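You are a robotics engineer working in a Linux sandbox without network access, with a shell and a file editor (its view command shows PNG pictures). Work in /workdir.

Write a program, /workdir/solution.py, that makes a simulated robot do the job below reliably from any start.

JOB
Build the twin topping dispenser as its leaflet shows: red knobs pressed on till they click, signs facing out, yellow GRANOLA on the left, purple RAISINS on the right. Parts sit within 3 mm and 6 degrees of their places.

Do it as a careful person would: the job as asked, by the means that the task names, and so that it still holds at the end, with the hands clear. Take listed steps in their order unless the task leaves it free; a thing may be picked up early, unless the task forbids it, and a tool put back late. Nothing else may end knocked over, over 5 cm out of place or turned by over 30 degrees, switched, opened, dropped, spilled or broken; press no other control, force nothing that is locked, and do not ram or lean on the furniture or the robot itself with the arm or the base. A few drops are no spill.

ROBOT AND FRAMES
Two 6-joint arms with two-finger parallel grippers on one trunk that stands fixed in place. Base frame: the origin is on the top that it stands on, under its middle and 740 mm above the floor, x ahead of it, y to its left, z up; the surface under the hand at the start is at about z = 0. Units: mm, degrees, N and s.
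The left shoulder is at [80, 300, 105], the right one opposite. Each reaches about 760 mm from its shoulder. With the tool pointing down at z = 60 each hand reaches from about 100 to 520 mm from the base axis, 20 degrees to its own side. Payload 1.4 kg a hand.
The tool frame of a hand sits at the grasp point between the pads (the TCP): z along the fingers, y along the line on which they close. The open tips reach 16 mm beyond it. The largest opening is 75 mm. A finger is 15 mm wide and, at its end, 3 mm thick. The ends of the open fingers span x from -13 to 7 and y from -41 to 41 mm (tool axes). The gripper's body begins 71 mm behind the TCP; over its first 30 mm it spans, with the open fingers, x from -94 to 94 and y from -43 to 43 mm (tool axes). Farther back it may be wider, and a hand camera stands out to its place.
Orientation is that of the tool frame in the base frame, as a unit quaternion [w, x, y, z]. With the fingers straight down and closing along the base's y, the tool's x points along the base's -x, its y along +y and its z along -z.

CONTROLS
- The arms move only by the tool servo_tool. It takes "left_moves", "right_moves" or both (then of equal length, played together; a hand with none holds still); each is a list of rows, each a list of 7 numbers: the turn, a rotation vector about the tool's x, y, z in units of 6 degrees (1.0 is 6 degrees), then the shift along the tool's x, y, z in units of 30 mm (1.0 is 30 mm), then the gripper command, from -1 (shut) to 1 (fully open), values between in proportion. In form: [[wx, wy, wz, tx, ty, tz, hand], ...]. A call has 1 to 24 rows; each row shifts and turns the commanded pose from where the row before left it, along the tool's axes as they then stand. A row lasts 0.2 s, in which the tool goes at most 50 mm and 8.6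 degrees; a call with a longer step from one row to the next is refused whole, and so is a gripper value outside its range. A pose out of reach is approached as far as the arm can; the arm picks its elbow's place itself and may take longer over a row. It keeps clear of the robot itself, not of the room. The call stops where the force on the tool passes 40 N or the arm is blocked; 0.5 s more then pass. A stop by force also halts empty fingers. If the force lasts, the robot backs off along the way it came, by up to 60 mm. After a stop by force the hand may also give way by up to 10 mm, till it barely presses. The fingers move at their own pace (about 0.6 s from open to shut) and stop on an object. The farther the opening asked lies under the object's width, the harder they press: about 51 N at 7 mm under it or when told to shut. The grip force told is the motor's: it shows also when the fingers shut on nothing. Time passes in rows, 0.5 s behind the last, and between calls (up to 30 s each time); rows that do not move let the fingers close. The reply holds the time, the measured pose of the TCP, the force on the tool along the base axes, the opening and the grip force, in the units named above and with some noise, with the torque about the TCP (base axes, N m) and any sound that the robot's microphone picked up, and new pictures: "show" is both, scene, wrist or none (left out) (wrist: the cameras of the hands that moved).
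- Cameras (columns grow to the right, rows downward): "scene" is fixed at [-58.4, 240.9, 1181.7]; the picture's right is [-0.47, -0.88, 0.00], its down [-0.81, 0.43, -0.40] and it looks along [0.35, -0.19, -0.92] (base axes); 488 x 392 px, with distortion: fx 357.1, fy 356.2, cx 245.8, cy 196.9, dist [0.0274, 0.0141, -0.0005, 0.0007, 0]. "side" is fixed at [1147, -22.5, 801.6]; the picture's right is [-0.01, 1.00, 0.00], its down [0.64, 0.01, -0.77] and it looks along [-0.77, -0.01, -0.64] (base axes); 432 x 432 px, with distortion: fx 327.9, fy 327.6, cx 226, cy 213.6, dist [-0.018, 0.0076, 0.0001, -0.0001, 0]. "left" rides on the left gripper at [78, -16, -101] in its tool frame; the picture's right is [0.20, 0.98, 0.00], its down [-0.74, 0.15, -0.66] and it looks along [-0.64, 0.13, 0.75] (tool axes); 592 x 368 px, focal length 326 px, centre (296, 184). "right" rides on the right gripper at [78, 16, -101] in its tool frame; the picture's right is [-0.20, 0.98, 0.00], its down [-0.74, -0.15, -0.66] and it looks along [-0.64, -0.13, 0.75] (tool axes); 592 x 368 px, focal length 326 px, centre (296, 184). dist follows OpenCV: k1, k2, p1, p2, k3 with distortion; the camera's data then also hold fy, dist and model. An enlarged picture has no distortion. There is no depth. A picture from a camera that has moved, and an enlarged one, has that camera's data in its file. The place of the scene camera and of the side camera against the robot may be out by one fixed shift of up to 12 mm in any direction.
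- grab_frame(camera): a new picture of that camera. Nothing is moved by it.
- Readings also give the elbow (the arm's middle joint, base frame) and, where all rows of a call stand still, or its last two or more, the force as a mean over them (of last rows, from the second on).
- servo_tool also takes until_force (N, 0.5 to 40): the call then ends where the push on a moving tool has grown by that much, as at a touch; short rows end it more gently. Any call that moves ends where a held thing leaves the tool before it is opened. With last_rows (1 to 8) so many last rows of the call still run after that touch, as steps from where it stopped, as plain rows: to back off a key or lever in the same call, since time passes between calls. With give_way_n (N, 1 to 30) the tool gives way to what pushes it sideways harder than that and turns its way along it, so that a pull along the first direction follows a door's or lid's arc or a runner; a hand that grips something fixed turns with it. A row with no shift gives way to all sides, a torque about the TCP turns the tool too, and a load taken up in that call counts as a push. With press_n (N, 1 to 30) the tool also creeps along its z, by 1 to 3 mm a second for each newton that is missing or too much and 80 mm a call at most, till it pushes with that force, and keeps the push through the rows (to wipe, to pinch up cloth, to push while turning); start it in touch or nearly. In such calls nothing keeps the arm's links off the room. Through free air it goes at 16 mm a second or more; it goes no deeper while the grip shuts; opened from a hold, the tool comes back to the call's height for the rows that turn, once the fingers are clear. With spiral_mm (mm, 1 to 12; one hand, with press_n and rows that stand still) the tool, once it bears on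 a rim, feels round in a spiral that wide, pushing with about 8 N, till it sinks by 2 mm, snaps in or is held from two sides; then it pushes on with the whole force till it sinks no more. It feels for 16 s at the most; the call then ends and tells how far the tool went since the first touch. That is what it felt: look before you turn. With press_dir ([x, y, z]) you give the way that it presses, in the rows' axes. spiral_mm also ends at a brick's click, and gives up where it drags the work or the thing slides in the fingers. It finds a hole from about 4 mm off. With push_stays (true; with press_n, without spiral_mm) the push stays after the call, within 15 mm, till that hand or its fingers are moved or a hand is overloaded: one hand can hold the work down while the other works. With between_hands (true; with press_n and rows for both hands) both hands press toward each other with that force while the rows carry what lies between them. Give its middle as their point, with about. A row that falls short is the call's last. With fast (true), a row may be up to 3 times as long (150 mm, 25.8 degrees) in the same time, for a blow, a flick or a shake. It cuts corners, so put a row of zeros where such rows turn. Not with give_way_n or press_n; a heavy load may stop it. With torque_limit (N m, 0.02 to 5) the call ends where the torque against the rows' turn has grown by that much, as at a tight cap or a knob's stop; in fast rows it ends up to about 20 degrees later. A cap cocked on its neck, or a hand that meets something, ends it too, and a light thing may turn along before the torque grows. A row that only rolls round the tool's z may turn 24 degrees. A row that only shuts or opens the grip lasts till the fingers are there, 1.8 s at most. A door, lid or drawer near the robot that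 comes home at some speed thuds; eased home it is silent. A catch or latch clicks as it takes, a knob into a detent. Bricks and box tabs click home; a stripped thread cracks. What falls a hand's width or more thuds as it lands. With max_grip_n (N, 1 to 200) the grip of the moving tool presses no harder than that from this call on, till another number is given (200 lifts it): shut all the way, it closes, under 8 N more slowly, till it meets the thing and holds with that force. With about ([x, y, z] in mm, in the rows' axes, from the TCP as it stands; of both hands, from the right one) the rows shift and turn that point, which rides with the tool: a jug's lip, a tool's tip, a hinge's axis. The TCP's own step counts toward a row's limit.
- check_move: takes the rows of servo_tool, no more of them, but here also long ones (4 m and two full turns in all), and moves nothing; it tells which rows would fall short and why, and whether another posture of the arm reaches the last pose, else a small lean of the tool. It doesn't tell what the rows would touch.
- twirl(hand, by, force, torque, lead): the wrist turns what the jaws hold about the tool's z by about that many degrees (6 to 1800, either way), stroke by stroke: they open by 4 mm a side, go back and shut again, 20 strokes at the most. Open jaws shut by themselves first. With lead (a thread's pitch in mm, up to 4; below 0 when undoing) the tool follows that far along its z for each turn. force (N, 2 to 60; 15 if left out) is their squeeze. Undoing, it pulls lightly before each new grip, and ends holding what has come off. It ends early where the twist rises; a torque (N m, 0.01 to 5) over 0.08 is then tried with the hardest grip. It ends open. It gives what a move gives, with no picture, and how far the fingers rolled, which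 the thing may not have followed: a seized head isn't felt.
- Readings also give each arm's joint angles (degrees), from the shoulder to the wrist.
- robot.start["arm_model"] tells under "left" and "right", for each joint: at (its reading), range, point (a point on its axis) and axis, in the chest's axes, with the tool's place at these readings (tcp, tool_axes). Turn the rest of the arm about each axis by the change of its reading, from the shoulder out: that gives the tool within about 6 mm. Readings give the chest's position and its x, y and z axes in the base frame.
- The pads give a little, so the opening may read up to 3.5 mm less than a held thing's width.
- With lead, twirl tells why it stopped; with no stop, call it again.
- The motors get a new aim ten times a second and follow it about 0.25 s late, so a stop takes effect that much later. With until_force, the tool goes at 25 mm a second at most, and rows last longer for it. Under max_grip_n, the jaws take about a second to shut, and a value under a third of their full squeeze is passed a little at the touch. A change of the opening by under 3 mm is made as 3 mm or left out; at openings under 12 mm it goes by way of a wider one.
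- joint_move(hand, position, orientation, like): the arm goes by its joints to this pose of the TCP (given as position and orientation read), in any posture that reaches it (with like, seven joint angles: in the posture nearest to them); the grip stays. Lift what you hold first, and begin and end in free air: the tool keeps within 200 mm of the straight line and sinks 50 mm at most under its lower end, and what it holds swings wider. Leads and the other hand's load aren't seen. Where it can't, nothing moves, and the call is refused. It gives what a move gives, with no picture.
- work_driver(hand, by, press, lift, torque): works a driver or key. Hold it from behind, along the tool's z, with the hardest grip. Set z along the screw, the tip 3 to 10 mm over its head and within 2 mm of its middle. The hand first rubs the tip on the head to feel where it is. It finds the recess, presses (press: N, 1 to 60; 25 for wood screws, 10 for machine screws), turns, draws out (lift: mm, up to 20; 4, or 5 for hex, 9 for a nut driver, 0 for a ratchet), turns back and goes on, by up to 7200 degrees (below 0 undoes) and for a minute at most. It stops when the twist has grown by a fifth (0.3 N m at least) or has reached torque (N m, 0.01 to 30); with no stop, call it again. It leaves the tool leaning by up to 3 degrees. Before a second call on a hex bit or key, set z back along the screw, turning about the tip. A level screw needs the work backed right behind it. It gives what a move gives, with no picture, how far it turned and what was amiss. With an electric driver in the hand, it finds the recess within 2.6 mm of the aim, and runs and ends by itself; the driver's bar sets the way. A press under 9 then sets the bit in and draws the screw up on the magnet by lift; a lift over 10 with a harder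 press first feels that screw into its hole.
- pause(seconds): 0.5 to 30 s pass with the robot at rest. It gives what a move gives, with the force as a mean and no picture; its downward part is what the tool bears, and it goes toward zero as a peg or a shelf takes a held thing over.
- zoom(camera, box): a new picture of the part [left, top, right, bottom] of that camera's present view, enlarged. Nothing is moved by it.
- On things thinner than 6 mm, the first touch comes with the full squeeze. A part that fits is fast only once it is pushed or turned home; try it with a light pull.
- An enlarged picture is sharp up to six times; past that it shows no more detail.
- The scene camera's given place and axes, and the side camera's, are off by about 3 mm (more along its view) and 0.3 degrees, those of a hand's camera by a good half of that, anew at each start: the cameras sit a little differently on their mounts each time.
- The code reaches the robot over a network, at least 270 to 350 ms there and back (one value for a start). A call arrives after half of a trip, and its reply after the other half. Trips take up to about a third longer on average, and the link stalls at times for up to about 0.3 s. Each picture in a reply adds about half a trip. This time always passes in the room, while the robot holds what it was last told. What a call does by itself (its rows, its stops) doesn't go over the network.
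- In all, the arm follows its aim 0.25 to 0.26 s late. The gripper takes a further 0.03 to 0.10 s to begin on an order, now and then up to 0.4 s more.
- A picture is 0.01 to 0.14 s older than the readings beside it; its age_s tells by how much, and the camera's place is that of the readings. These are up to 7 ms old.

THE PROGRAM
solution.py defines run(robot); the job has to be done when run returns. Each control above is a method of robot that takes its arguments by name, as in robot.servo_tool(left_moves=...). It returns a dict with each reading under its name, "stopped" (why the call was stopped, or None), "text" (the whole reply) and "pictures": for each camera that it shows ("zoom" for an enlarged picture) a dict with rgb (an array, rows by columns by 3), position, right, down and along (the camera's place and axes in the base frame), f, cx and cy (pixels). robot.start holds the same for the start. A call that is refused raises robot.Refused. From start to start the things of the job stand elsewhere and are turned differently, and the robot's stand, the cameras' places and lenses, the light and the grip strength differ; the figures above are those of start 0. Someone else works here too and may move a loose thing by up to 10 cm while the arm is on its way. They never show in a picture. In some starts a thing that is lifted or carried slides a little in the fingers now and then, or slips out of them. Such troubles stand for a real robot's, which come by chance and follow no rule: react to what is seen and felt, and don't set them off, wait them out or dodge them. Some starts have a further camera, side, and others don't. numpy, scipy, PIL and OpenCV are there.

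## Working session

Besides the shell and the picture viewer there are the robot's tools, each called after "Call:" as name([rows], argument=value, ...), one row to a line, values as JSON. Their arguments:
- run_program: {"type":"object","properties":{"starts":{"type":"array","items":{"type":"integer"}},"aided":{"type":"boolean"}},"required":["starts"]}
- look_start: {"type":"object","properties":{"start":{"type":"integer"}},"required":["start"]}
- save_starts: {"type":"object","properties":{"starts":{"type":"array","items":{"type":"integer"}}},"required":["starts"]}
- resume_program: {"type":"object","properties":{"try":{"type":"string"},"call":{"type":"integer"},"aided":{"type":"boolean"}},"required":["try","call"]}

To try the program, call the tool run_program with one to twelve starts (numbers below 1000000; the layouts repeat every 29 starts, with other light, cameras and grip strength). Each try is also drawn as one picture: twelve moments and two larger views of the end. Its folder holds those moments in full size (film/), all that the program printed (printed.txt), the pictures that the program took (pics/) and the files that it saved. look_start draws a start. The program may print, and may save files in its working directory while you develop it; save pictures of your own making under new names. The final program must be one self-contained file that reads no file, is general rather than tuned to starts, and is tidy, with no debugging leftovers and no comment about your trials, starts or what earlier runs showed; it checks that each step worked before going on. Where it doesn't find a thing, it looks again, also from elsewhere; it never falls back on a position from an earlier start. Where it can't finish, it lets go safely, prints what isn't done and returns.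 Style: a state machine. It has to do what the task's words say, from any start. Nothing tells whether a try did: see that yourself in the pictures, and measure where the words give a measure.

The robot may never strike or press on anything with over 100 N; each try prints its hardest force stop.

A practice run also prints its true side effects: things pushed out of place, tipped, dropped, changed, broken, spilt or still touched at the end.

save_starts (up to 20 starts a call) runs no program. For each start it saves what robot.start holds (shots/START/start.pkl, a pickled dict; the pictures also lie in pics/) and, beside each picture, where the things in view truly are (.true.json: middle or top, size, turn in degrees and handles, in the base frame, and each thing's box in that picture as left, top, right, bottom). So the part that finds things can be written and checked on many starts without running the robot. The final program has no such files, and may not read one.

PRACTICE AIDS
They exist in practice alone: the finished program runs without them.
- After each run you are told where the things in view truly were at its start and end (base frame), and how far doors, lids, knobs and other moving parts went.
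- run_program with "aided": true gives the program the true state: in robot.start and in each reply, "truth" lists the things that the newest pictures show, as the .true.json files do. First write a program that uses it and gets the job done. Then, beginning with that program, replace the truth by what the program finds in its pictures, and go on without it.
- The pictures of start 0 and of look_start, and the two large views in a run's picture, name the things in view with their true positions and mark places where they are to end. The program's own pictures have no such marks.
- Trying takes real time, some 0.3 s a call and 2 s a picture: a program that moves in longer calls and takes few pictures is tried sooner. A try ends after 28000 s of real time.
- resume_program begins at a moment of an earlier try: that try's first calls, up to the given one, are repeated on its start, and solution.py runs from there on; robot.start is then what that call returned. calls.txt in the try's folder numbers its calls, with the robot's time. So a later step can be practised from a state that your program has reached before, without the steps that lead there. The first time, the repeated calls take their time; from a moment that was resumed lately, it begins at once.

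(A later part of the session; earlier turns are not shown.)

```bash
cd /workdir; cat src/a_base.py src/b_shape.py src/c_models.py
```

```text
"""Builds the twin topping dispenser with a two-armed robot. Units: mm, degrees, N."""
import itertools
import re

import cv2
import numpy as np
from scipy import ndimage
from scipy.spatial import ConvexHull

cv2.setNumThreads(1)

# ---------------------------------------------------------------- poses

X, Y, Z = np.eye(3)
SIDE = {"left": 1, "right": -1}
OTHER = {"left": "right", "right": "left"}


def unit(v):
    v = np.asarray(v, float)
    return v / np.maximum(np.linalg.norm(v, axis=-1, keepdims=True), 1e-12)


def norm(v):
    return float(np.linalg.norm(v))


def cross(a, b):
    return a[..., [1, 2, 0]] * b[..., [2, 0, 1]] - a[..., [2, 0, 1]] * b[..., [1, 2, 0]]


def wrap(deg, period=360.0):
    return (deg + period / 2) % period - period / 2


def shift(x, y=None, z=None):
    T = np.eye(4)
    T[:3, 3] = x if y is None else (x, y, z)
    return T


def turn(axis, deg=None):
    """A turn by deg about axis, or by a rotation vector in degrees."""
    w = np.asarray(axis, float) if deg is None else unit(axis) * deg
    T = np.eye(4)
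    T[:3, :3] = cv2.Rodrigues(np.radians(w))[0]
    return T


def inv(T):
    U = np.eye(4)
    U[:3, :3] = T[:3, :3].T
    U[:3, 3] = -U[:3, :3] @ T[:3, 3]
    return U


def apply(T, points):
    return np.asarray(points, float) @ T[:3, :3].T + T[:3, 3]


def rotvec(T):
    return np.degrees(cv2.Rodrigues(np.ascontiguousarray(T[:3, :3]))[0].ravel())


def twist(T):
    """The six numbers of a pose: rotation vector, then shift."""
    return np.concatenate([rotvec(T), T[:3, 3]])


def untwist(d):
    T = turn(d[:3])
    T[:3, 3] = d[3:]
    return T


def mirror(x=1, y=1):
    return np.diag([x, y, 1.0, 1.0])


def turns(axis, count):
    return np.array([turn(axis, 360 * k / count) for k in range(count)])


def moved(T, step):
    """Poses shifted by a step along the base axes."""
    T = np.array(T)
    T[..., :3, 3] += step
    return T


def flat(x, y, yaw, z=0.0):
    return shift(x, y, z) @ turn(Z, yaw)


def yaw_of(T):
    return float(np.degrees(np.arctan2(T[1, 0], T[0, 0])))


def apart(A, B):
    """Distance and angle between two poses."""
    return norm(A[:3, 3] - B[:3, 3]), norm(rotvec(inv(A) @ B))


def blend(A, B, s):
    T = A @ turn(rotvec(inv(A) @ B) * s)
    T[:3, 3] = A[:3, 3] + s * (B[:3, 3] - A[:3, 3])
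    return T


def axes_pose(point, x, y, z):
    U, _, Vt = np.linalg.svd(np.column_stack([x, y, z]))
    T = shift(point)
    T[:3, :3] = U @ Vt
    return T


def quaternion_pose(point, q):
    w, v = q[0], np.array(q[1:])
    return shift(point) @ turn(v, 2 * np.degrees(np.arctan2(norm(v), w)))


# ---------------------------------------------------------------- shapes

EDGE_STEP = 2.0
FIELD_BORDER = 36.0


def box_corners(x, y, z):
    return np.array(list(itertools.product(x, y, z)), float)


def prism(outline, axis, span):
    """Corners of an outline in the two other axes, drawn out along one axis."""
    return np.array([np.insert(np.array(p, float), axis, s) for p in outline for s in span])


def swept(profile, sides, stretch=(0, 0)):
    """For each point (r, z) of a profile, its places around the z axis."""
    spokes = (turn(Z, 180 / sides) @ turns(Z, sides))[:, :2, 0]
    return np.array([np.c_[r * spokes + np.sign(spokes) * stretch, np.full(sides, z)] for r, z in profile])


def spread_out(points, count):
    """So many of the points, each as far as can be from those before."""
    chosen = [int(np.argmax(np.linalg.norm(points - points.mean(0), axis=1)))]
    distance = np.full(len(points), np.inf)
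    while len(chosen) < count:
        distance = np.minimum(distance, np.linalg.norm(points - points[chosen[-1]], axis=1))
        chosen.append(int(np.argmax(distance)))
    return points[chosen]


class Shape:
    """A rigid thing made of convex pieces. It knows its edges, what it hides and how far away it is."""

    def __init__(self, tint=None):
        self.tint = tint
        self.corners, self.lines, self.pieces, self.inner = [], [], [], []

    def piece(self, corners, at=None, clear=False, edges=True, tinted=True):
        corners = corners if at is None else apply(at, corners)
        hull = ConvexHull(corners)
        planes = hull.equations
        self.pieces.append((np.unique(planes.round(5), axis=0), not clear, corners))
        if tinted:
            mix = np.random.default_rng(len(self.pieces)).dirichlet([0.3] * len(corners), int(hull.area / 40) + 1)
            self.inner.extend(mix @ corners)
        first = len(self.corners)
        self.corners.extend(corners)
        for face, others in enumerate(hull.neighbors if edges else []):
            for k, other in enumerate(others):
                n1, n2 = planes[face, :3], planes[other, :3]
                if face < other and n1 @ n2 < 0.9999:
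                    i, j = np.delete(hull.simplices[face], k) + first
                    self.lines.append((i, j, n1, n2, n1 @ n2 > 0.94, clear, True))

    def box(self, x, y, z, **how):
        self.piece(box_corners(x, y, z), **how)

    def lathe(self, profile, at=None, sides=24, stretch=(0, 0)):
        """Edges of a body of revolution, its quarters drawn apart by stretch. The profile (r, z) runs with the
        material on its left; where it bends by little, only the outline shows."""
        at = np.eye(4) if at is None else at
        first = len(self.corners)
        self.corners.extend(apply(at, swept(profile, sides, stretch).reshape(-1, 3)))
        run = unit(np.diff(profile, axis=0))

        def normal(band, k):
            a = (k + 1) * 2 * np.pi / sides
            return at[:3, :3] @ (run[band, 1] * np.cos(a), run[band, 1] * np.sin(a), -run[band, 0])

        for band, k in itertools.product(range(len(run)), range(sides)):
            i = first + band * sides + k
            if band:
                j, rounded = first + band * sides + (k + 1) % sides, run[band - 1] @ run[band] > 0.85
                self.lines.append((i, j, normal(band - 1, k), normal(band, k), rounded, False, False))
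            if run[band, 1] > 0.2:
                self.lines.append((i, i + sides, normal(band, k - 1), normal(band, k), True, False, False))

    def rod(self, radius, span, at=None, tinted=True):
        """The body of a round piece whose edges come from lathe."""
        self.piece(swept([(radius - 0.1, z) for z in span], 16).reshape(-1, 3), at, edges=False, tinted=tinted)

    def ring(self, profile, sides=12, stretch=(0, 0)):
        """The body of a hollow round piece with a convex profile (r, z)."""
        points = swept(profile, sides, stretch)
        for k in range(sides):
            self.piece(points[:, [k - 1, k]].reshape(-1, 3), edges=False)

    def finish(self):
        V = np.array(self.corners)
        self.lower, self.upper = V.min(0), V.max(0)
        self.middle, self.radius = (self.lower + self.upper) / 2, norm(self.upper - self.lower) / 2
        self.hull = V[ConvexHull(V).vertices]
        opaque = [p for p in self.pieces if p[1]]
        self.hiders = [p[0].astype(np.float32) for p in opaque]
        self.hider_middles = np.array([(p[2].max(0) + p[2].min(0)) / 2 for p in opaque])
        self.hider_radii = np.array([norm(np.ptp(p[2], axis=0)) / 2 for p in opaque])
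        self.sample_edges(V)
        self.skin = spread_out(np.vstack([self.points, self.inner]), int(15 + 0.7 * self.radius))
        self.inner = np.random.default_rng(0).permutation(np.array(self.inner))[:40]
        self.sample_distances()
        return self

    def sample_edges(self, V):
        """Put points along the edges, leaving out those that are seams or lie inside."""
        i, j, n1, n2, smooth, clear, hulled = (np.array(c) for c in zip(*self.lines))
        length = np.linalg.norm(V[i] - V[j], axis=1)
        count = np.where(length < 1.2, 0, np.maximum(1, length // EDGE_STEP)).astype(int)
        line = np.repeat(np.arange(len(i)), count)
        along = (np.concatenate([np.arange(c) for c in count]) + 0.5) / count[line]
        points = V[i[line]] + along[:, None] * (V[j] - V[i])[line]
        run, out = unit(V[j] - V[i])[line], unit(n1 + n2)[line]
        angles = np.radians(np.arange(3, 360, 10))[:, None, None]
        ring = points + 0.12 * (np.cos(angles) * out + np.sin(angles) * cross(run, out))
        filled = np.zeros(ring.shape[:2], bool)
        for planes, _, corners in self.pieces:
            near = np.all((points > corners.min(0) - 0.2) & (points < corners.max(0) + 0.2), axis=1)
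            filled[:, near] |= (ring[:, near] @ planes[:, :3].T + planes[:, 3]).max(-1) < 1e-4
        share = filled.mean(0)
        keep = ~hulled[line] | (np.abs(share - 0.5) > 0.04) & (share < 0.9) | smooth[line] & (share < 0.55)
        hollow = hulled[line] & (share > 0.55)
        free = -(filled * 1.0 - 0.5)[:, :, None] * (ring - points)
        out = np.where(hollow[:, None], unit(free.sum(0)), out)
        self.points, self.run, self.out, self.hollow = points[keep], run[keep], out[keep], hollow[keep]
        self.line, self.along = line[keep], along[keep]
        self.n1, self.n2, self.smooth, self.clear = (a[self.line] for a in (n1, n2, smooth, clear))
        self.rank = (np.arange(len(self.line)) * 0.618034) % 1

    def sample_distances(self):
        """A grid of distances: from the pieces' faces close by, from the nearest filled cell farther off."""
        self.cell = float(np.clip(self.radius / 45, 2.0, 7.0))
        self.origin = self.lower - FIELD_BORDER
        size = ((self.upper + FIELD_BORDER - self.origin) / self.cell).astype(int) + 2
        near = np.full(size, 99, np.float32)
        for planes, _, corners in self.pieces:
            low, high = (((c - self.origin) / self.cell).astype(int) for c in (corners.min(0), corners.max(0)))
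            part = tuple(slice(a - 3, b + 5) for a, b in zip(low, high))
            grid = np.moveaxis(np.mgrid[part], 0, -1) * self.cell + self.origin
            near[part] = np.minimum(near[part], (grid @ planes[:, :3].T + planes[:, 3]).max(-1))
        far = ndimage.distance_transform_edt(near > 0.5 * self.cell).astype(np.float32) * self.cell
        self.field = np.where(near < 2 * self.cell, np.where(far > near + self.cell, far - 0.5 * self.cell, near), far)

    def distance(self, points):
        """How far points in the shape's own frame are from it."""
        near = np.clip(points, self.origin, self.upper + FIELD_BORDER)
        cells = np.moveaxis((near - self.origin) / self.cell, -1, 0)
        return ndimage.map_coordinates(self.field, cells, order=1) + np.linalg.norm(points - near, axis=-1)

    def hides(self, eye, points):
        """Which of the points lie behind this shape as seen from the eye, all in its own frame."""
        hidden = np.zeros(len(points), bool)
        rays = (points - eye).astype(np.float32)
        reach = np.linalg.norm(rays, axis=1)
        offset = self.hider_middles - eye
        ahead = offset @ (rays / reach[:, None]).T
        radii = self.hider_radii[:, None]
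        close = ((offset ** 2).sum(1)[:, None] - ahead ** 2 < radii ** 2) & (ahead - radii < reach)
        for k in np.flatnonzero(close.any(1)):
            which = np.flatnonzero(close[k] & ~hidden)
            planes = self.hiders[k]
            rate = planes[:, :3] @ rays[which].T
            rate[np.abs(rate) < 1e-6] = 1e-6
            meet = -(planes[:, :3] @ eye + planes[:, 3]).astype(np.float32)[:, None] / rate
            enter = np.where(rate < 0, meet, 0).max(0, initial=0)
            hidden[which] = enter < np.where(rate > 0, meet, 1).min(0, initial=1)
        return hidden


# ---------------------------------------------------------------- the things of the job
# In its own frame each stands as in the finished dispenser, with the front toward -y.

STATIONS = (-66.0, 66.0)
ALONG_Y = turn(X, 90)
BOTH_SIDES = (mirror(1), mirror(-1))


def corner_plates(shape, foot, tip, bevel, **how):
    """Eight bevelled plates that take the corners of a housing between them."""
    outline = [(30, foot), (32.5, foot), (32.5, tip), (32.2, tip), (30, bevel)]
    at = how.pop("at", np.eye(4))
    for quarter, side in itertools.product(turns(Z, 4), BOTH_SIDES):
        shape.piece(prism(outline, 1, (18.8, 32.5)), at @ quarter @ side, **how)


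def stand_shape():
    s = Shape("dark")
    s.box((-130, 130), (-78, 78), (0, 9))
    s.box((-130, 130), (52, 60), (9, 77))
    s.box((-130, 130), (-36, 60), (77, 85))
    for x in STATIONS:
        at = shift(x, 0, 0)
        s.lathe([(24, 85), (23.15, 85), (23.15, 77)], at)
        s.box((-41.7, 41.7), (41.5, 47), (9, 15), at=at)
        for side in BOTH_SIDES:
            s.piece(prism([(41.7, 50), (46.7, 50), (46.7, -62), (45.7, -62), (41.7, -50.5)], 2, (9, 15)), at @ side)
        corner_plates(s, 85, 108, 104.8, at=at)
    return s.finish()


def pan_shape():
    s, stretch = Shape("green"), (33.1, 47.6)
    s.box((-37.5, 37.5), (-52, 52), (0.1, 2.3), edges=False)
    s.ring([(4.9, 1), (6.4, 1), (6.9, 2.1), (6.9, 14.8), (6.3, 15.7), (5.4, 15.7), (4.9, 14.8)], 8, stretch)
    s.lathe([(0, 0), (5, 0), (6, 0.27), (6.73, 1), (7, 2), (7, 14.8), (6.84, 15.4), (6.4, 15.84), (5.8, 16), (5.2, 15.84),
             (4.76, 15.4), (4.6, 14.8), (4.6, 2.7), (0, 2.4)], None, 16, stretch)
    s.box((-13.6, 13.6), (-70.3, -54.4), (6, 21.5))
    return s.finish()


def chute_shape():
    s = Shape("dark")
    s.lathe([(18.5, 0), (21.7, 0), (21.7, 27.6), (28.5, 27.6), (28.5, 38), (25.2, 38), (18.5, 27.5), (18.5, 0)])
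    s.ring([(19.3, 0), (21.6, 0), (21.6, 27.6), (19.3, 27.6)])
    s.ring([(19.3, 27.6), (28.4, 27.6), (28.4, 38), (26.2, 38)])
    return s.finish()


def housing_shape():
    s = Shape("white")
    for half in turns(Z, 2):
        s.box((26, 29), (-29, 29), (0, 40), at=half)
        s.box((-5.5, 5.5), (26, 29), (0, 27.2), at=half)
        for side in BOTH_SIDES:
            s.piece(prism([(26, 0), (26, 40), (7.3, 40), (5.5, 36.8), (5.5, 0)], 1, (26, 29)), half @ side)
    return s.finish()


def wheel_shape():
    s = Shape("orange")
    s.lathe([(0, -31.5), (3.8, -31.5), (5, -30), (5, -24.6), (8.9, -24.6), (8.9, 24.6), (5, 24.6), (5, 51),
             (3.8, 52.5), (0, 52.5)], ALONG_Y)
    s.rod(8.9, (-24.6, 24.6), ALONG_Y)
    s.rod(5, (-30, 51), ALONG_Y, tinted=False)
    for sixth in turns(Y, 6):
        s.box((8.5, 22.9), (-22, 22), (-1, 1), at=sixth)
    return s.finish()


def knob_shape():
    s = Shape("red")
    s.lathe([(0, 0), (11.7, 0), (11.7, 16), (20.4, 16), (20.4, 27.3), (19, 29), (0, 29)])
    s.rod(11.7, (0, 16))
    s.rod(20.2, (16, 27.3))
    s.rod(18.8, (27.3, 29))
    return s.finish()


def hopper_shape():
    s = Shape("clear")
    funnel = np.array([(a - d, b * (a - d), z) for a, z in ((29, 27.7), (48, 49.5)) for d in (0, 2.5) for b in (-1, 1)])
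    for quarter in turns(Z, 4):
        s.box((45.5, 48), (-48, 45.5), (49.5, 106), at=quarter, clear=True)
        s.piece(funnel, quarter, clear=True)
        s.box((26.5, 29), (-29, 26.5), (15, 27.7), at=quarter, clear=True, tinted=False)
        s.box((26, 32.5), (-32.5, 26), (12, 15), at=quarter, tinted=False)
    corner_plates(s, 12, 0, 3, tinted=False)
    s.box((-30, 30), (-55.8, -48), (61, 64), tinted=False)
    for side in BOTH_SIDES:
        s.box((26.7, 30), (-54, -48), (64, 92.3), at=side, tinted=False)
        s.box((21.6, 30), (-55.8, -54), (64, 92.3), at=side, tinted=False)
    return s.finish()


def sign_shape(tint):
    s = Shape(tint)
    s.box((-25, 25), (-2, 2), (0, 36))
    return s.finish()


def cover_shape():
    s = Shape("dark")
    s.box((-48, 48), (-48, 48), (7, 10.2))
    s.box((-42.7, 42.7), (-42.7, 42.7), (0, 7))
    s.lathe([(12.7, 10.2), (11.7, 10.2), (11.7, 29), (10.4, 31), (0, 31)])
    s.rod(11.7, (10.2, 29))
    return s.finish()


def rack_shape():
    s = Shape("dark")
    s.box((-34.5, 34.5), (-42, 42), (0, 3.6))
    for y, side in itertools.product((-26, 26), (1, -1)):
        rail = [(2.5, 3.6), (6.7, 3.6), (6.7, 13.2), (3.8, 13.2), (2.5, 11.3)]
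        s.piece(prism(rail, 0, (-28.8, 28.8)), shift(0, y, 0) @ mirror(1, side))
    return s.finish()


def leaflet_shape():
    s = Shape("white")
    s.box((-210, 210), (0, 2), (0, 297), at=turn(X, -30))
    s.piece(prism([(8, 0), (210, 0), (130, 205)], 0, (-140, 140)), edges=False, tinted=False)
    return s.finish()


def finger_shape():
    """A finger, somewhat enlarged, as it hides things from the hand's camera."""
    s = Shape()
    tip = [(x, y, 17.5) for x in (-12, 9) for y in (-1.5, 6)]
    s.piece(np.array(tip + [(x, y, -60) for x in (-88, 12) for y in (-2, 32)], float))
    s.box((-100, 12), (-40, 32), (-72, -57))
    return s.finish()
```

```bash
cd /workdir; cat src/d_vision.py
```

```text
# ---------------------------------------------------------------- poses and how well they are known


class Node:
    """A frame that rides on a parent. The basis spans the ways in which its pose may be wrong."""

    def __init__(self, local, parent=None, shape=None, basis=np.eye(6)):
        self.local, self.parent, self.shape, self.basis = local.copy(), parent, shape, basis

    @property
    def pose(self):
        return self.local if self.parent is None else self.parent.pose @ self.local

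    @pose.setter
    def pose(self, T):
        self.local = T.copy() if self.parent is None else inv(self.parent.pose) @ T

    def chain(self):
        return [self] if self.parent is None else self.parent.chain() + [self]


class Belief:
    """The joint covariance of all nodes whose pose is in doubt."""

    def __init__(self):
        self.slots, self.covariance = {}, np.zeros((0, 0))

    def doubt(self, node, spread, keep=0.0, about=None):
        """Keep a share of the node's doubt and add more, given in its own frame or in the frame about."""
        added = np.diag(np.square(spread))
        if about is not None:
            T = inv(node.pose) @ about
            change = np.kron(np.eye(2), T[:3, :3])
            change[3:, :3] = cross(T[:3, 3], np.radians(T[:3, :3].T)).T
            added = change @ added @ change.T
        if node not in self.slots:
            self.slots[node] = len(self.covariance) + np.arange(len(added))
            self.covariance = np.pad(self.covariance, (0, len(added)))
        own = self.slots[node]
        self.covariance[own] *= keep
        self.covariance[:, own] *= keep
        self.covariance[np.ix_(own, own)] += added


# ---------------------------------------------------------------- pictures

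HUES = {"green": (118, 22), "yellow": (78, 12), "orange": (52, 13), "red": (27, 13), "purple": (-58, 25)}
TABLE_CORE = np.mgrid[60:540:12, -540:540:12, 0:1].reshape(3, -1).T


def camera_pose(picture):
    return axes_pose(picture["position"], picture["right"], picture["down"], picture["along"])


def ramp(x, low, high):
    return np.clip((x - low) / (high - low), 0, 1)


class View:
    """An undistorted picture, the node of its camera, and balls (x, y, z, r) that block its sight."""

    def __init__(self, picture, camera, balls=np.zeros((0, 4))):
        self.f, self.centre = picture["f"], np.array([picture["cx"], picture["cy"]]) - 0.5
        self.rgb, self.camera, self.cache = np.ascontiguousarray(picture["rgb"]), camera, {}
        self.size = np.array(self.rgb.shape[1::-1])
        self.sight = np.full(self.rgb.shape[:2], 9999, np.uint16)
        pixels, depth = self.project(balls[:, :3])
        for k in np.argsort(-depth):
            if depth[k] > 1.5 * balls[k, 3] and np.abs(pixels[k]).max() < 1e4:
                radius = int(1.1 * self.f * balls[k, 3] / depth[k]) + 2
                cv2.circle(self.sight, tuple(pixels[k].astype(int).tolist()), radius, int(depth[k]), -1)
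        u, v = self.project(TABLE_CORE[self.shows(TABLE_CORE)])[0].astype(int).T
        self.grey = np.percentile(self.rgb[v, u] if len(u) > 50 else self.rgb[::5, ::5].reshape(-1, 3), 60, axis=0) + 1

    def project(self, points):
        c = apply(inv(self.camera.pose), points)
        return self.centre + self.f * c[..., :2] / np.maximum(c[..., 2:], 1.0), c[..., 2]

    def shows(self, points):
        """Which points lie in the picture and clear of the balls."""
        pixels, depth = self.project(points)
        inside = np.all((pixels > 3) & (pixels < self.size - 4), axis=-1) & (depth > 15)
        u, v = np.where(inside[..., None], pixels, 0).astype(int).T
        return inside & (depth < self.sight[v, u])

    def levels(self):
        """The picture in units in which equal contrasts are about equally large."""
        if "levels" not in self.cache:
            self.cache["levels"] = cv2.GaussianBlur(100 * np.log(self.rgb.astype(np.float32) + 40), (0, 0), 0.6)
        return self.cache["levels"]

    def grain(self):
        """The slope across an edge that noise alone makes."""
        if "grain" not in self.cache:
            strips = cv2.blur(self.levels(), (1, 7))[::7]
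            slope = np.sqrt(((strips[:, 2:] - strips[:, :-2]) ** 2).mean(2)) / 2
            self.cache["grain"] = max(float(np.percentile(slope, 35)), 0.1)
        return self.cache["grain"]

    def edge_maps(self, blur):
        """For eight edge directions, how clearly such an edge lies at each pixel, in hundredths."""
        if blur not in self.cache:
            a = b = 0
            for channel in cv2.split(self.levels()):
                channel = cv2.GaussianBlur(channel, (0, 0), 0.9)
                gx, gy = cv2.Sobel(channel, -1, 1, 0, scale=0.072), cv2.Sobel(channel, -1, 0, 1, scale=0.072)
                a, b = a + gx * gx - gy * gy, b + 2 * gx * gy
            strength = np.hypot(a, b) + 1e-6
            noise = max(float(np.median(strength[::4, ::4])), 0.01)
            level = 100 * strength / (strength + 14 * noise + 0.5 * cv2.blur(strength, (7, 7)))
            maps = np.zeros((8,) + level.shape, np.int8)
            for k, (c, s) in enumerate(turns(Z, 8)[:, :2, 0].tolist()):
                m = cv2.dilate(level * (np.maximum(a * c + b * s, 0) / strength) ** 2, np.ones((blur, blur), np.uint8))
                m = cv2.GaussianBlur(m, (0, 0), 0.5 * blur)
                maps[k] = m - 0.6 * cv2.blur(m, (10 * blur + 1, 10 * blur + 1))
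            self.cache[blur] = maps
        return self.cache[blur]

    def likeness(self, colours, tint):
        """How much colours look like a tint, from 0 to 1, beside the grey of the table."""
        r, g, b = np.moveaxis(colours.astype(np.float32) / self.grey.astype(np.float32), -1, 0)
        u, v = (r - g) / (r + g + b + 0.25), (0.5 * (r + g) - b) / (r + g + b + 0.25)
        chroma, bright = np.hypot(u, v), (r + g + b) / 3
        if tint in HUES:
            hue, width = HUES[tint]
            return ramp(chroma, 0.04, 0.11) * np.exp(-0.5 * (wrap(np.degrees(np.arctan2(v, u)) - hue) / width) ** 2)
        if tint == "clear":
            return ramp(-u - v, 0, 0.04) * ramp(bright, 0.5, 0.75) * ramp(chroma, 0.16, 0.1)
        return ramp(chroma, 0.12, 0.06) * (ramp(bright, 0.95, 0.7) if tint == "dark" else ramp(bright, 0.9, 1.2))

    def tint_of(self, node, others):
        """How much the node's place in the picture has the node's colour."""
        points = apply(node.pose, node.shape.inner)
        points = points[unhidden(self, points, [o for o in others if o is not node])]
        u, v = self.project(points)[0].round().astype(int).T
        return float(self.likeness(self.rgb[v, u], node.shape.tint).sum() / max(len(u), 4))


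def unhidden(view, points, nodes):
    """Indices of the points that the view shows and that none of the nodes hides."""
    index, eye = np.flatnonzero(view.shows(points)), view.camera.pose[:3, 3]
    for node in nodes:
        if len(index):
            U = inv(node.pose)
            index = index[~node.shape.hides(apply(U, eye), apply(U, points[index]))]
    return index


def facing_edges(view, node, gap):
    """Indices of the node's edge points that face the view, about gap pixels apart."""
    shape = node.shape
    rays = shape.points - apply(inv(node.pose), view.camera.pose[:3, 3])
    distance = np.linalg.norm(rays, axis=1)
    index = np.flatnonzero(shape.rank < EDGE_STEP * view.f / (distance * gap))
    rays = rays[index] / distance[index, None]
    face1, face2 = (rays * shape.n1[index]).sum(1), (rays * shape.n2[index]).sum(1)
    crease = (np.minimum(face1, face2) < 0) | shape.clear[index] | shape.hollow[index]
    across = np.linalg.norm(cross(rays, shape.run[index]), axis=1)
    dense = shape.rank[index] < EDGE_STEP * view.f * across / (distance[index] * gap)
    return index[np.where(shape.smooth[index], face1 * face2 < 0, crease) & dense & (across > 0.35)]


def visible_edges(view, node, others, gap):
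    index = facing_edges(view, node, gap)
    points = apply(node.pose, node.shape.points[index] + 0.3 * node.shape.out[index])
    return index[unhidden(view, points, [node] + [o for o in others if o is not node])]


def edge_geometry(view, node, index):
    """World points, their pixels, the edges' normals in the picture and the pixels' rate per mm."""
    T, C = node.pose, view.camera.pose
    points = apply(T, node.shape.points[index])
    c = (points - C[:3, 3]) @ C[:3, :3]
    c[:, 2] = np.maximum(c[:, 2], 1.0)
    ray = c[:, :2] / c[:, 2:]
    run = node.shape.run[index] @ T[:3, :3].T @ C[:3, :3]
    tangent = unit(run[:, :2] - ray * run[:, 2:])
    normal = np.c_[-tangent[:, 1], tangent[:, 0]]
    rate = np.c_[normal, -(normal * ray).sum(1)] * (view.f / c[:, 2:])
    return points, view.centre + view.f * ray, normal, rate @ C[:3, :3].T


def direction_bins(normal):
    return np.round(np.arctan2(normal[:, 1], normal[:, 0]) * 8 / np.pi).astype(int) % 8


def edge_peaks(view, pixels, normal, reach):
    """The three clearest edges across each model edge: their offsets and how sure they are."""
    steps = np.arange(-reach - 2, reach + 3, dtype=np.float32)
    taps = np.array([-3, -1.5, 0, 1.5, 3], np.float32)
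    n = normal.astype(np.float32)[:, None, None, :]
    grid = pixels.astype(np.float32)[:, None, None, :] + n * steps[:, None, None] \
        + n[..., ::-1] * np.float32([1, -1]) * taps[:, None]
    image = cv2.remap(view.levels(), grid.reshape(len(pixels), -1, 2), None, cv2.INTER_LINEAR,
                      borderMode=cv2.BORDER_REPLICATE)
    profile = image.reshape(len(pixels), len(steps), len(taps), 3).mean(2)
    slope = np.sqrt(((profile[:, 2:] - profile[:, :-2]) ** 2).mean(2)) / 2
    before, here, after = slope[:, :-2], slope[:, 1:-1], slope[:, 2:]
    height = np.where((here > before) & (here >= after), here, 0)
    best = np.argsort(-height, axis=1)[:, :3]
    before, here, after, height = (np.take_along_axis(a, best, 1) for a in (before, here, after, height))
    offset = steps[2:-2][best] + np.clip(0.5 * (after - before) / np.maximum(2 * here - before - after, 1e-6), -1, 1)
    sure = height ** 2 / (height ** 2 + (4.5 * view.grain()) ** 2 + (0.25 * height[:, :1]) ** 2)
    return offset, sure ** 2


# ---------------------------------------------------------------- fitting shapes to pictures


class Fit:
    """Moves all doubtful nodes within their doubt till the things' edges meet those in the views."""

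    def __init__(self, belief, views, things, hiders):
        self.belief, self.views, self.things, self.hiders = belief, views, things, hiders
        chains = [n for end in things + [v.camera for v in views] for n in end.chain()]
        self.free = [n for n in dict.fromkeys(chains) if n in belief.slots]
        self.slots = np.concatenate([belief.slots[n] for n in self.free])
        ends = np.cumsum([n.basis.shape[1] for n in self.free])
        self.columns = {n: slice(end - n.basis.shape[1], end) for n, end in zip(self.free, ends)}
        self.origin = [n.local for n in self.free]
        self.covariance = belief.covariance[np.ix_(self.slots, self.slots)]
        self.prior = self.hessian = np.linalg.inv(self.covariance)
        self.error, self.rough = np.zeros(len(self.slots)), self.covariance
        self.support, self.seen = {}, {}

    def move_to(self, error):
        self.error = error
        for node, origin in zip(self.free, self.origin):
            node.local = origin @ untwist(node.basis @ error[self.columns[node]])

    def jacobian(self, view, node, points, rate):
        motion = np.zeros((6, len(self.slots)))
        for sign, end in ((1, node), (-1, view.camera)):
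            T = np.eye(4)
            for link in end.chain():
                T = T @ link.local
                if link in self.columns:
                    spin, slide = np.radians(T[:3, :3] @ link.basis[:3]), T[:3, :3] @ link.basis[3:]
                    motion[:, self.columns[link]] += sign * np.vstack([spin, slide + cross(T[:3, 3], spin.T).T])
        return np.hstack([cross(points, rate), rate]) @ motion

    def template(self, view, pairs):
        parts = [edge_geometry(view, node, index) for node, index in pairs]
        rows = [self.jacobian(view, node, part[0], part[3]) for (node, _), part in zip(pairs, parts)]
        return np.concatenate([p[1] for p in parts]), np.concatenate([p[2] for p in parts]), np.concatenate(rows)

    def align(self, view, things):
        """Find the things roughly, by sliding their edges over the view in likely attitudes."""
        pairs = [(t, visible_edges(view, t, self.hiders, 8)) for t in things]
        total = sum(len(index) for _, index in pairs)
        if total < 12:
            return
        pairs = [(t, index[::1 + total // 130]) for t, index in pairs]
        pixels, normal, J = self.template(view, pairs)
        sliding = np.linalg.solve(normal.T @ normal + 0.01 * np.eye(2), normal.T @ J)
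        bending = J - normal @ sliding
        slide_spread = sliding @ self.rough @ sliding.T + 4 * np.eye(2)
        gain = self.rough @ sliding.T @ np.linalg.inv(slide_spread)
        root = np.linalg.cholesky(self.rough - gain @ sliding @ self.rough + 1e-9 * np.eye(len(J.T)))
        _, sizes, modes = np.linalg.svd(bending @ root / np.sqrt(len(J)), full_matrices=False)
        reach = int(min(3 * np.sqrt(np.linalg.eigvalsh(slide_spread)[-1]), 120))
        if reach < 9 and sizes[0] < 2:
            return
        counts = np.minimum((sizes[:3] / 1.6).astype(int), (4, 2, 1))
        steps = np.arange(-reach, reach + 1, 2)
        shifts = np.stack(np.meshgrid(steps, steps), -1)
        unlikely = 0.004 * (shifts @ np.linalg.inv(slide_spread) * shifts).sum(-1)
        maps = np.pad(view.edge_maps(3), ((0, 0), (reach, reach), (reach, reach)))
        start, best = self.error, (-np.inf, self.error)
        for amounts in itertools.product(*(np.arange(-c, c + 1) * 2.4 / (c + 0.5) for c in counts)):
            error = start + root @ modes[:3].T @ amounts
            self.move_to(error)
            pixels = np.concatenate([view.project(apply(t.pose, t.shape.points[index]))[0] for t, index in pairs])
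            pixels = np.clip(pixels.round().astype(int), 0, view.size - 1)
            score = np.zeros(unlikely.shape, np.int16)
            for (u, v), k in zip(pixels.tolist(), direction_bins(normal).tolist()):
                score += maps[k, v:v + 2 * reach + 1:2, u:u + 2 * reach + 1:2]
            score = score / (100 * len(pixels)) - unlikely - 0.004 * np.square(amounts).sum()
            if score.max() > best[0]:
                best = score.max(), error + gain @ shifts.reshape(-1, 2)[score.argmax()]
        self.move_to(best[1])
        self.rough = np.linalg.inv(np.linalg.inv(self.rough) + J.T @ J / len(J))

    def refine(self, reaches=(8, 4, 3)):
        """Sets, for each thing, how many of its edge points are seen and what share of them is met."""
        pairs, met = [], np.zeros(0)
        for stage, reach in enumerate(reaches):
            if stage == 0 or reaches[stage - 1] > 4:
                pairs = [(v, t, visible_edges(v, t, self.hiders, 7)) for v in self.views for t in self.things]
                pairs = [pair for pair in pairs if len(pair[2]) > 2]
            if not pairs:
                break
            parts = []
            for view, thing, index in pairs:
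                points, pixels, normal, rate = edge_geometry(view, thing, index)
                slack = np.hypot(0.45, 0.12 * np.linalg.norm(rate, axis=1))
                crowd = np.full(len(index), 1 / (2 + len(index) / 40))
                parts.append((self.jacobian(view, thing, points, rate), *edge_peaks(view, pixels, normal, reach),
                              slack, crowd))
            J, offset, sure, slack, crowd = (np.concatenate(c) for c in zip(*parts))
            step = np.zeros(len(self.error))
            for width in np.geomspace(0.5 * reach, 0.12 * reach, 6):
                spread = np.hypot(width, slack)
                like = sure * np.exp(-0.5 * ((offset - (J @ step)[:, None]) / spread[:, None]) ** 2)
                share = like / (0.12 + like.sum(1, keepdims=True))
                weight = share.sum(1) * crowd / spread ** 2
                aim = (share * offset).sum(1) / np.maximum(share.sum(1), 1e-9)
                self.hessian = self.prior + J.T @ (J * weight[:, None])
                step = np.linalg.solve(self.hessian, J.T @ (weight * aim) - self.prior @ self.error)
            self.move_to(self.error + step)
            met = (sure * np.exp(-0.5 * ((offset - (J @ step)[:, None]) / (slack[:, None] + 0.35)) ** 2)).max(1)
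        owners = np.array([self.things.index(t) for _, t, index in pairs for _ in index], int)
        for k, thing in enumerate(self.things):
            self.seen[thing] = int((owners == k).sum())
            self.support[thing] = float(met[owners == k].sum() / max(self.seen[thing], 1)) if pairs else 0.0
        return self

    def evidence(self, thing):
        """How many more of the thing's edge points are met than would be by chance."""
        return self.seen[thing] * (self.support[thing] - 0.22)

    def undo(self):
        self.move_to(np.zeros(len(self.error)))

    def accept(self):
        """Hand what was learnt on to all other nodes in the belief."""
        belief = self.belief
        gain = belief.covariance[:, self.slots] @ self.prior
        change = gain @ self.error
        covariance = belief.covariance - gain @ (self.covariance - np.linalg.inv(self.hessian)) @ gain.T
        belief.covariance = (covariance + covariance.T) / 2
        for node, slots in belief.slots.items():
            if node not in self.columns:
                node.local = node.local @ untwist(node.basis @ change[slots])
```

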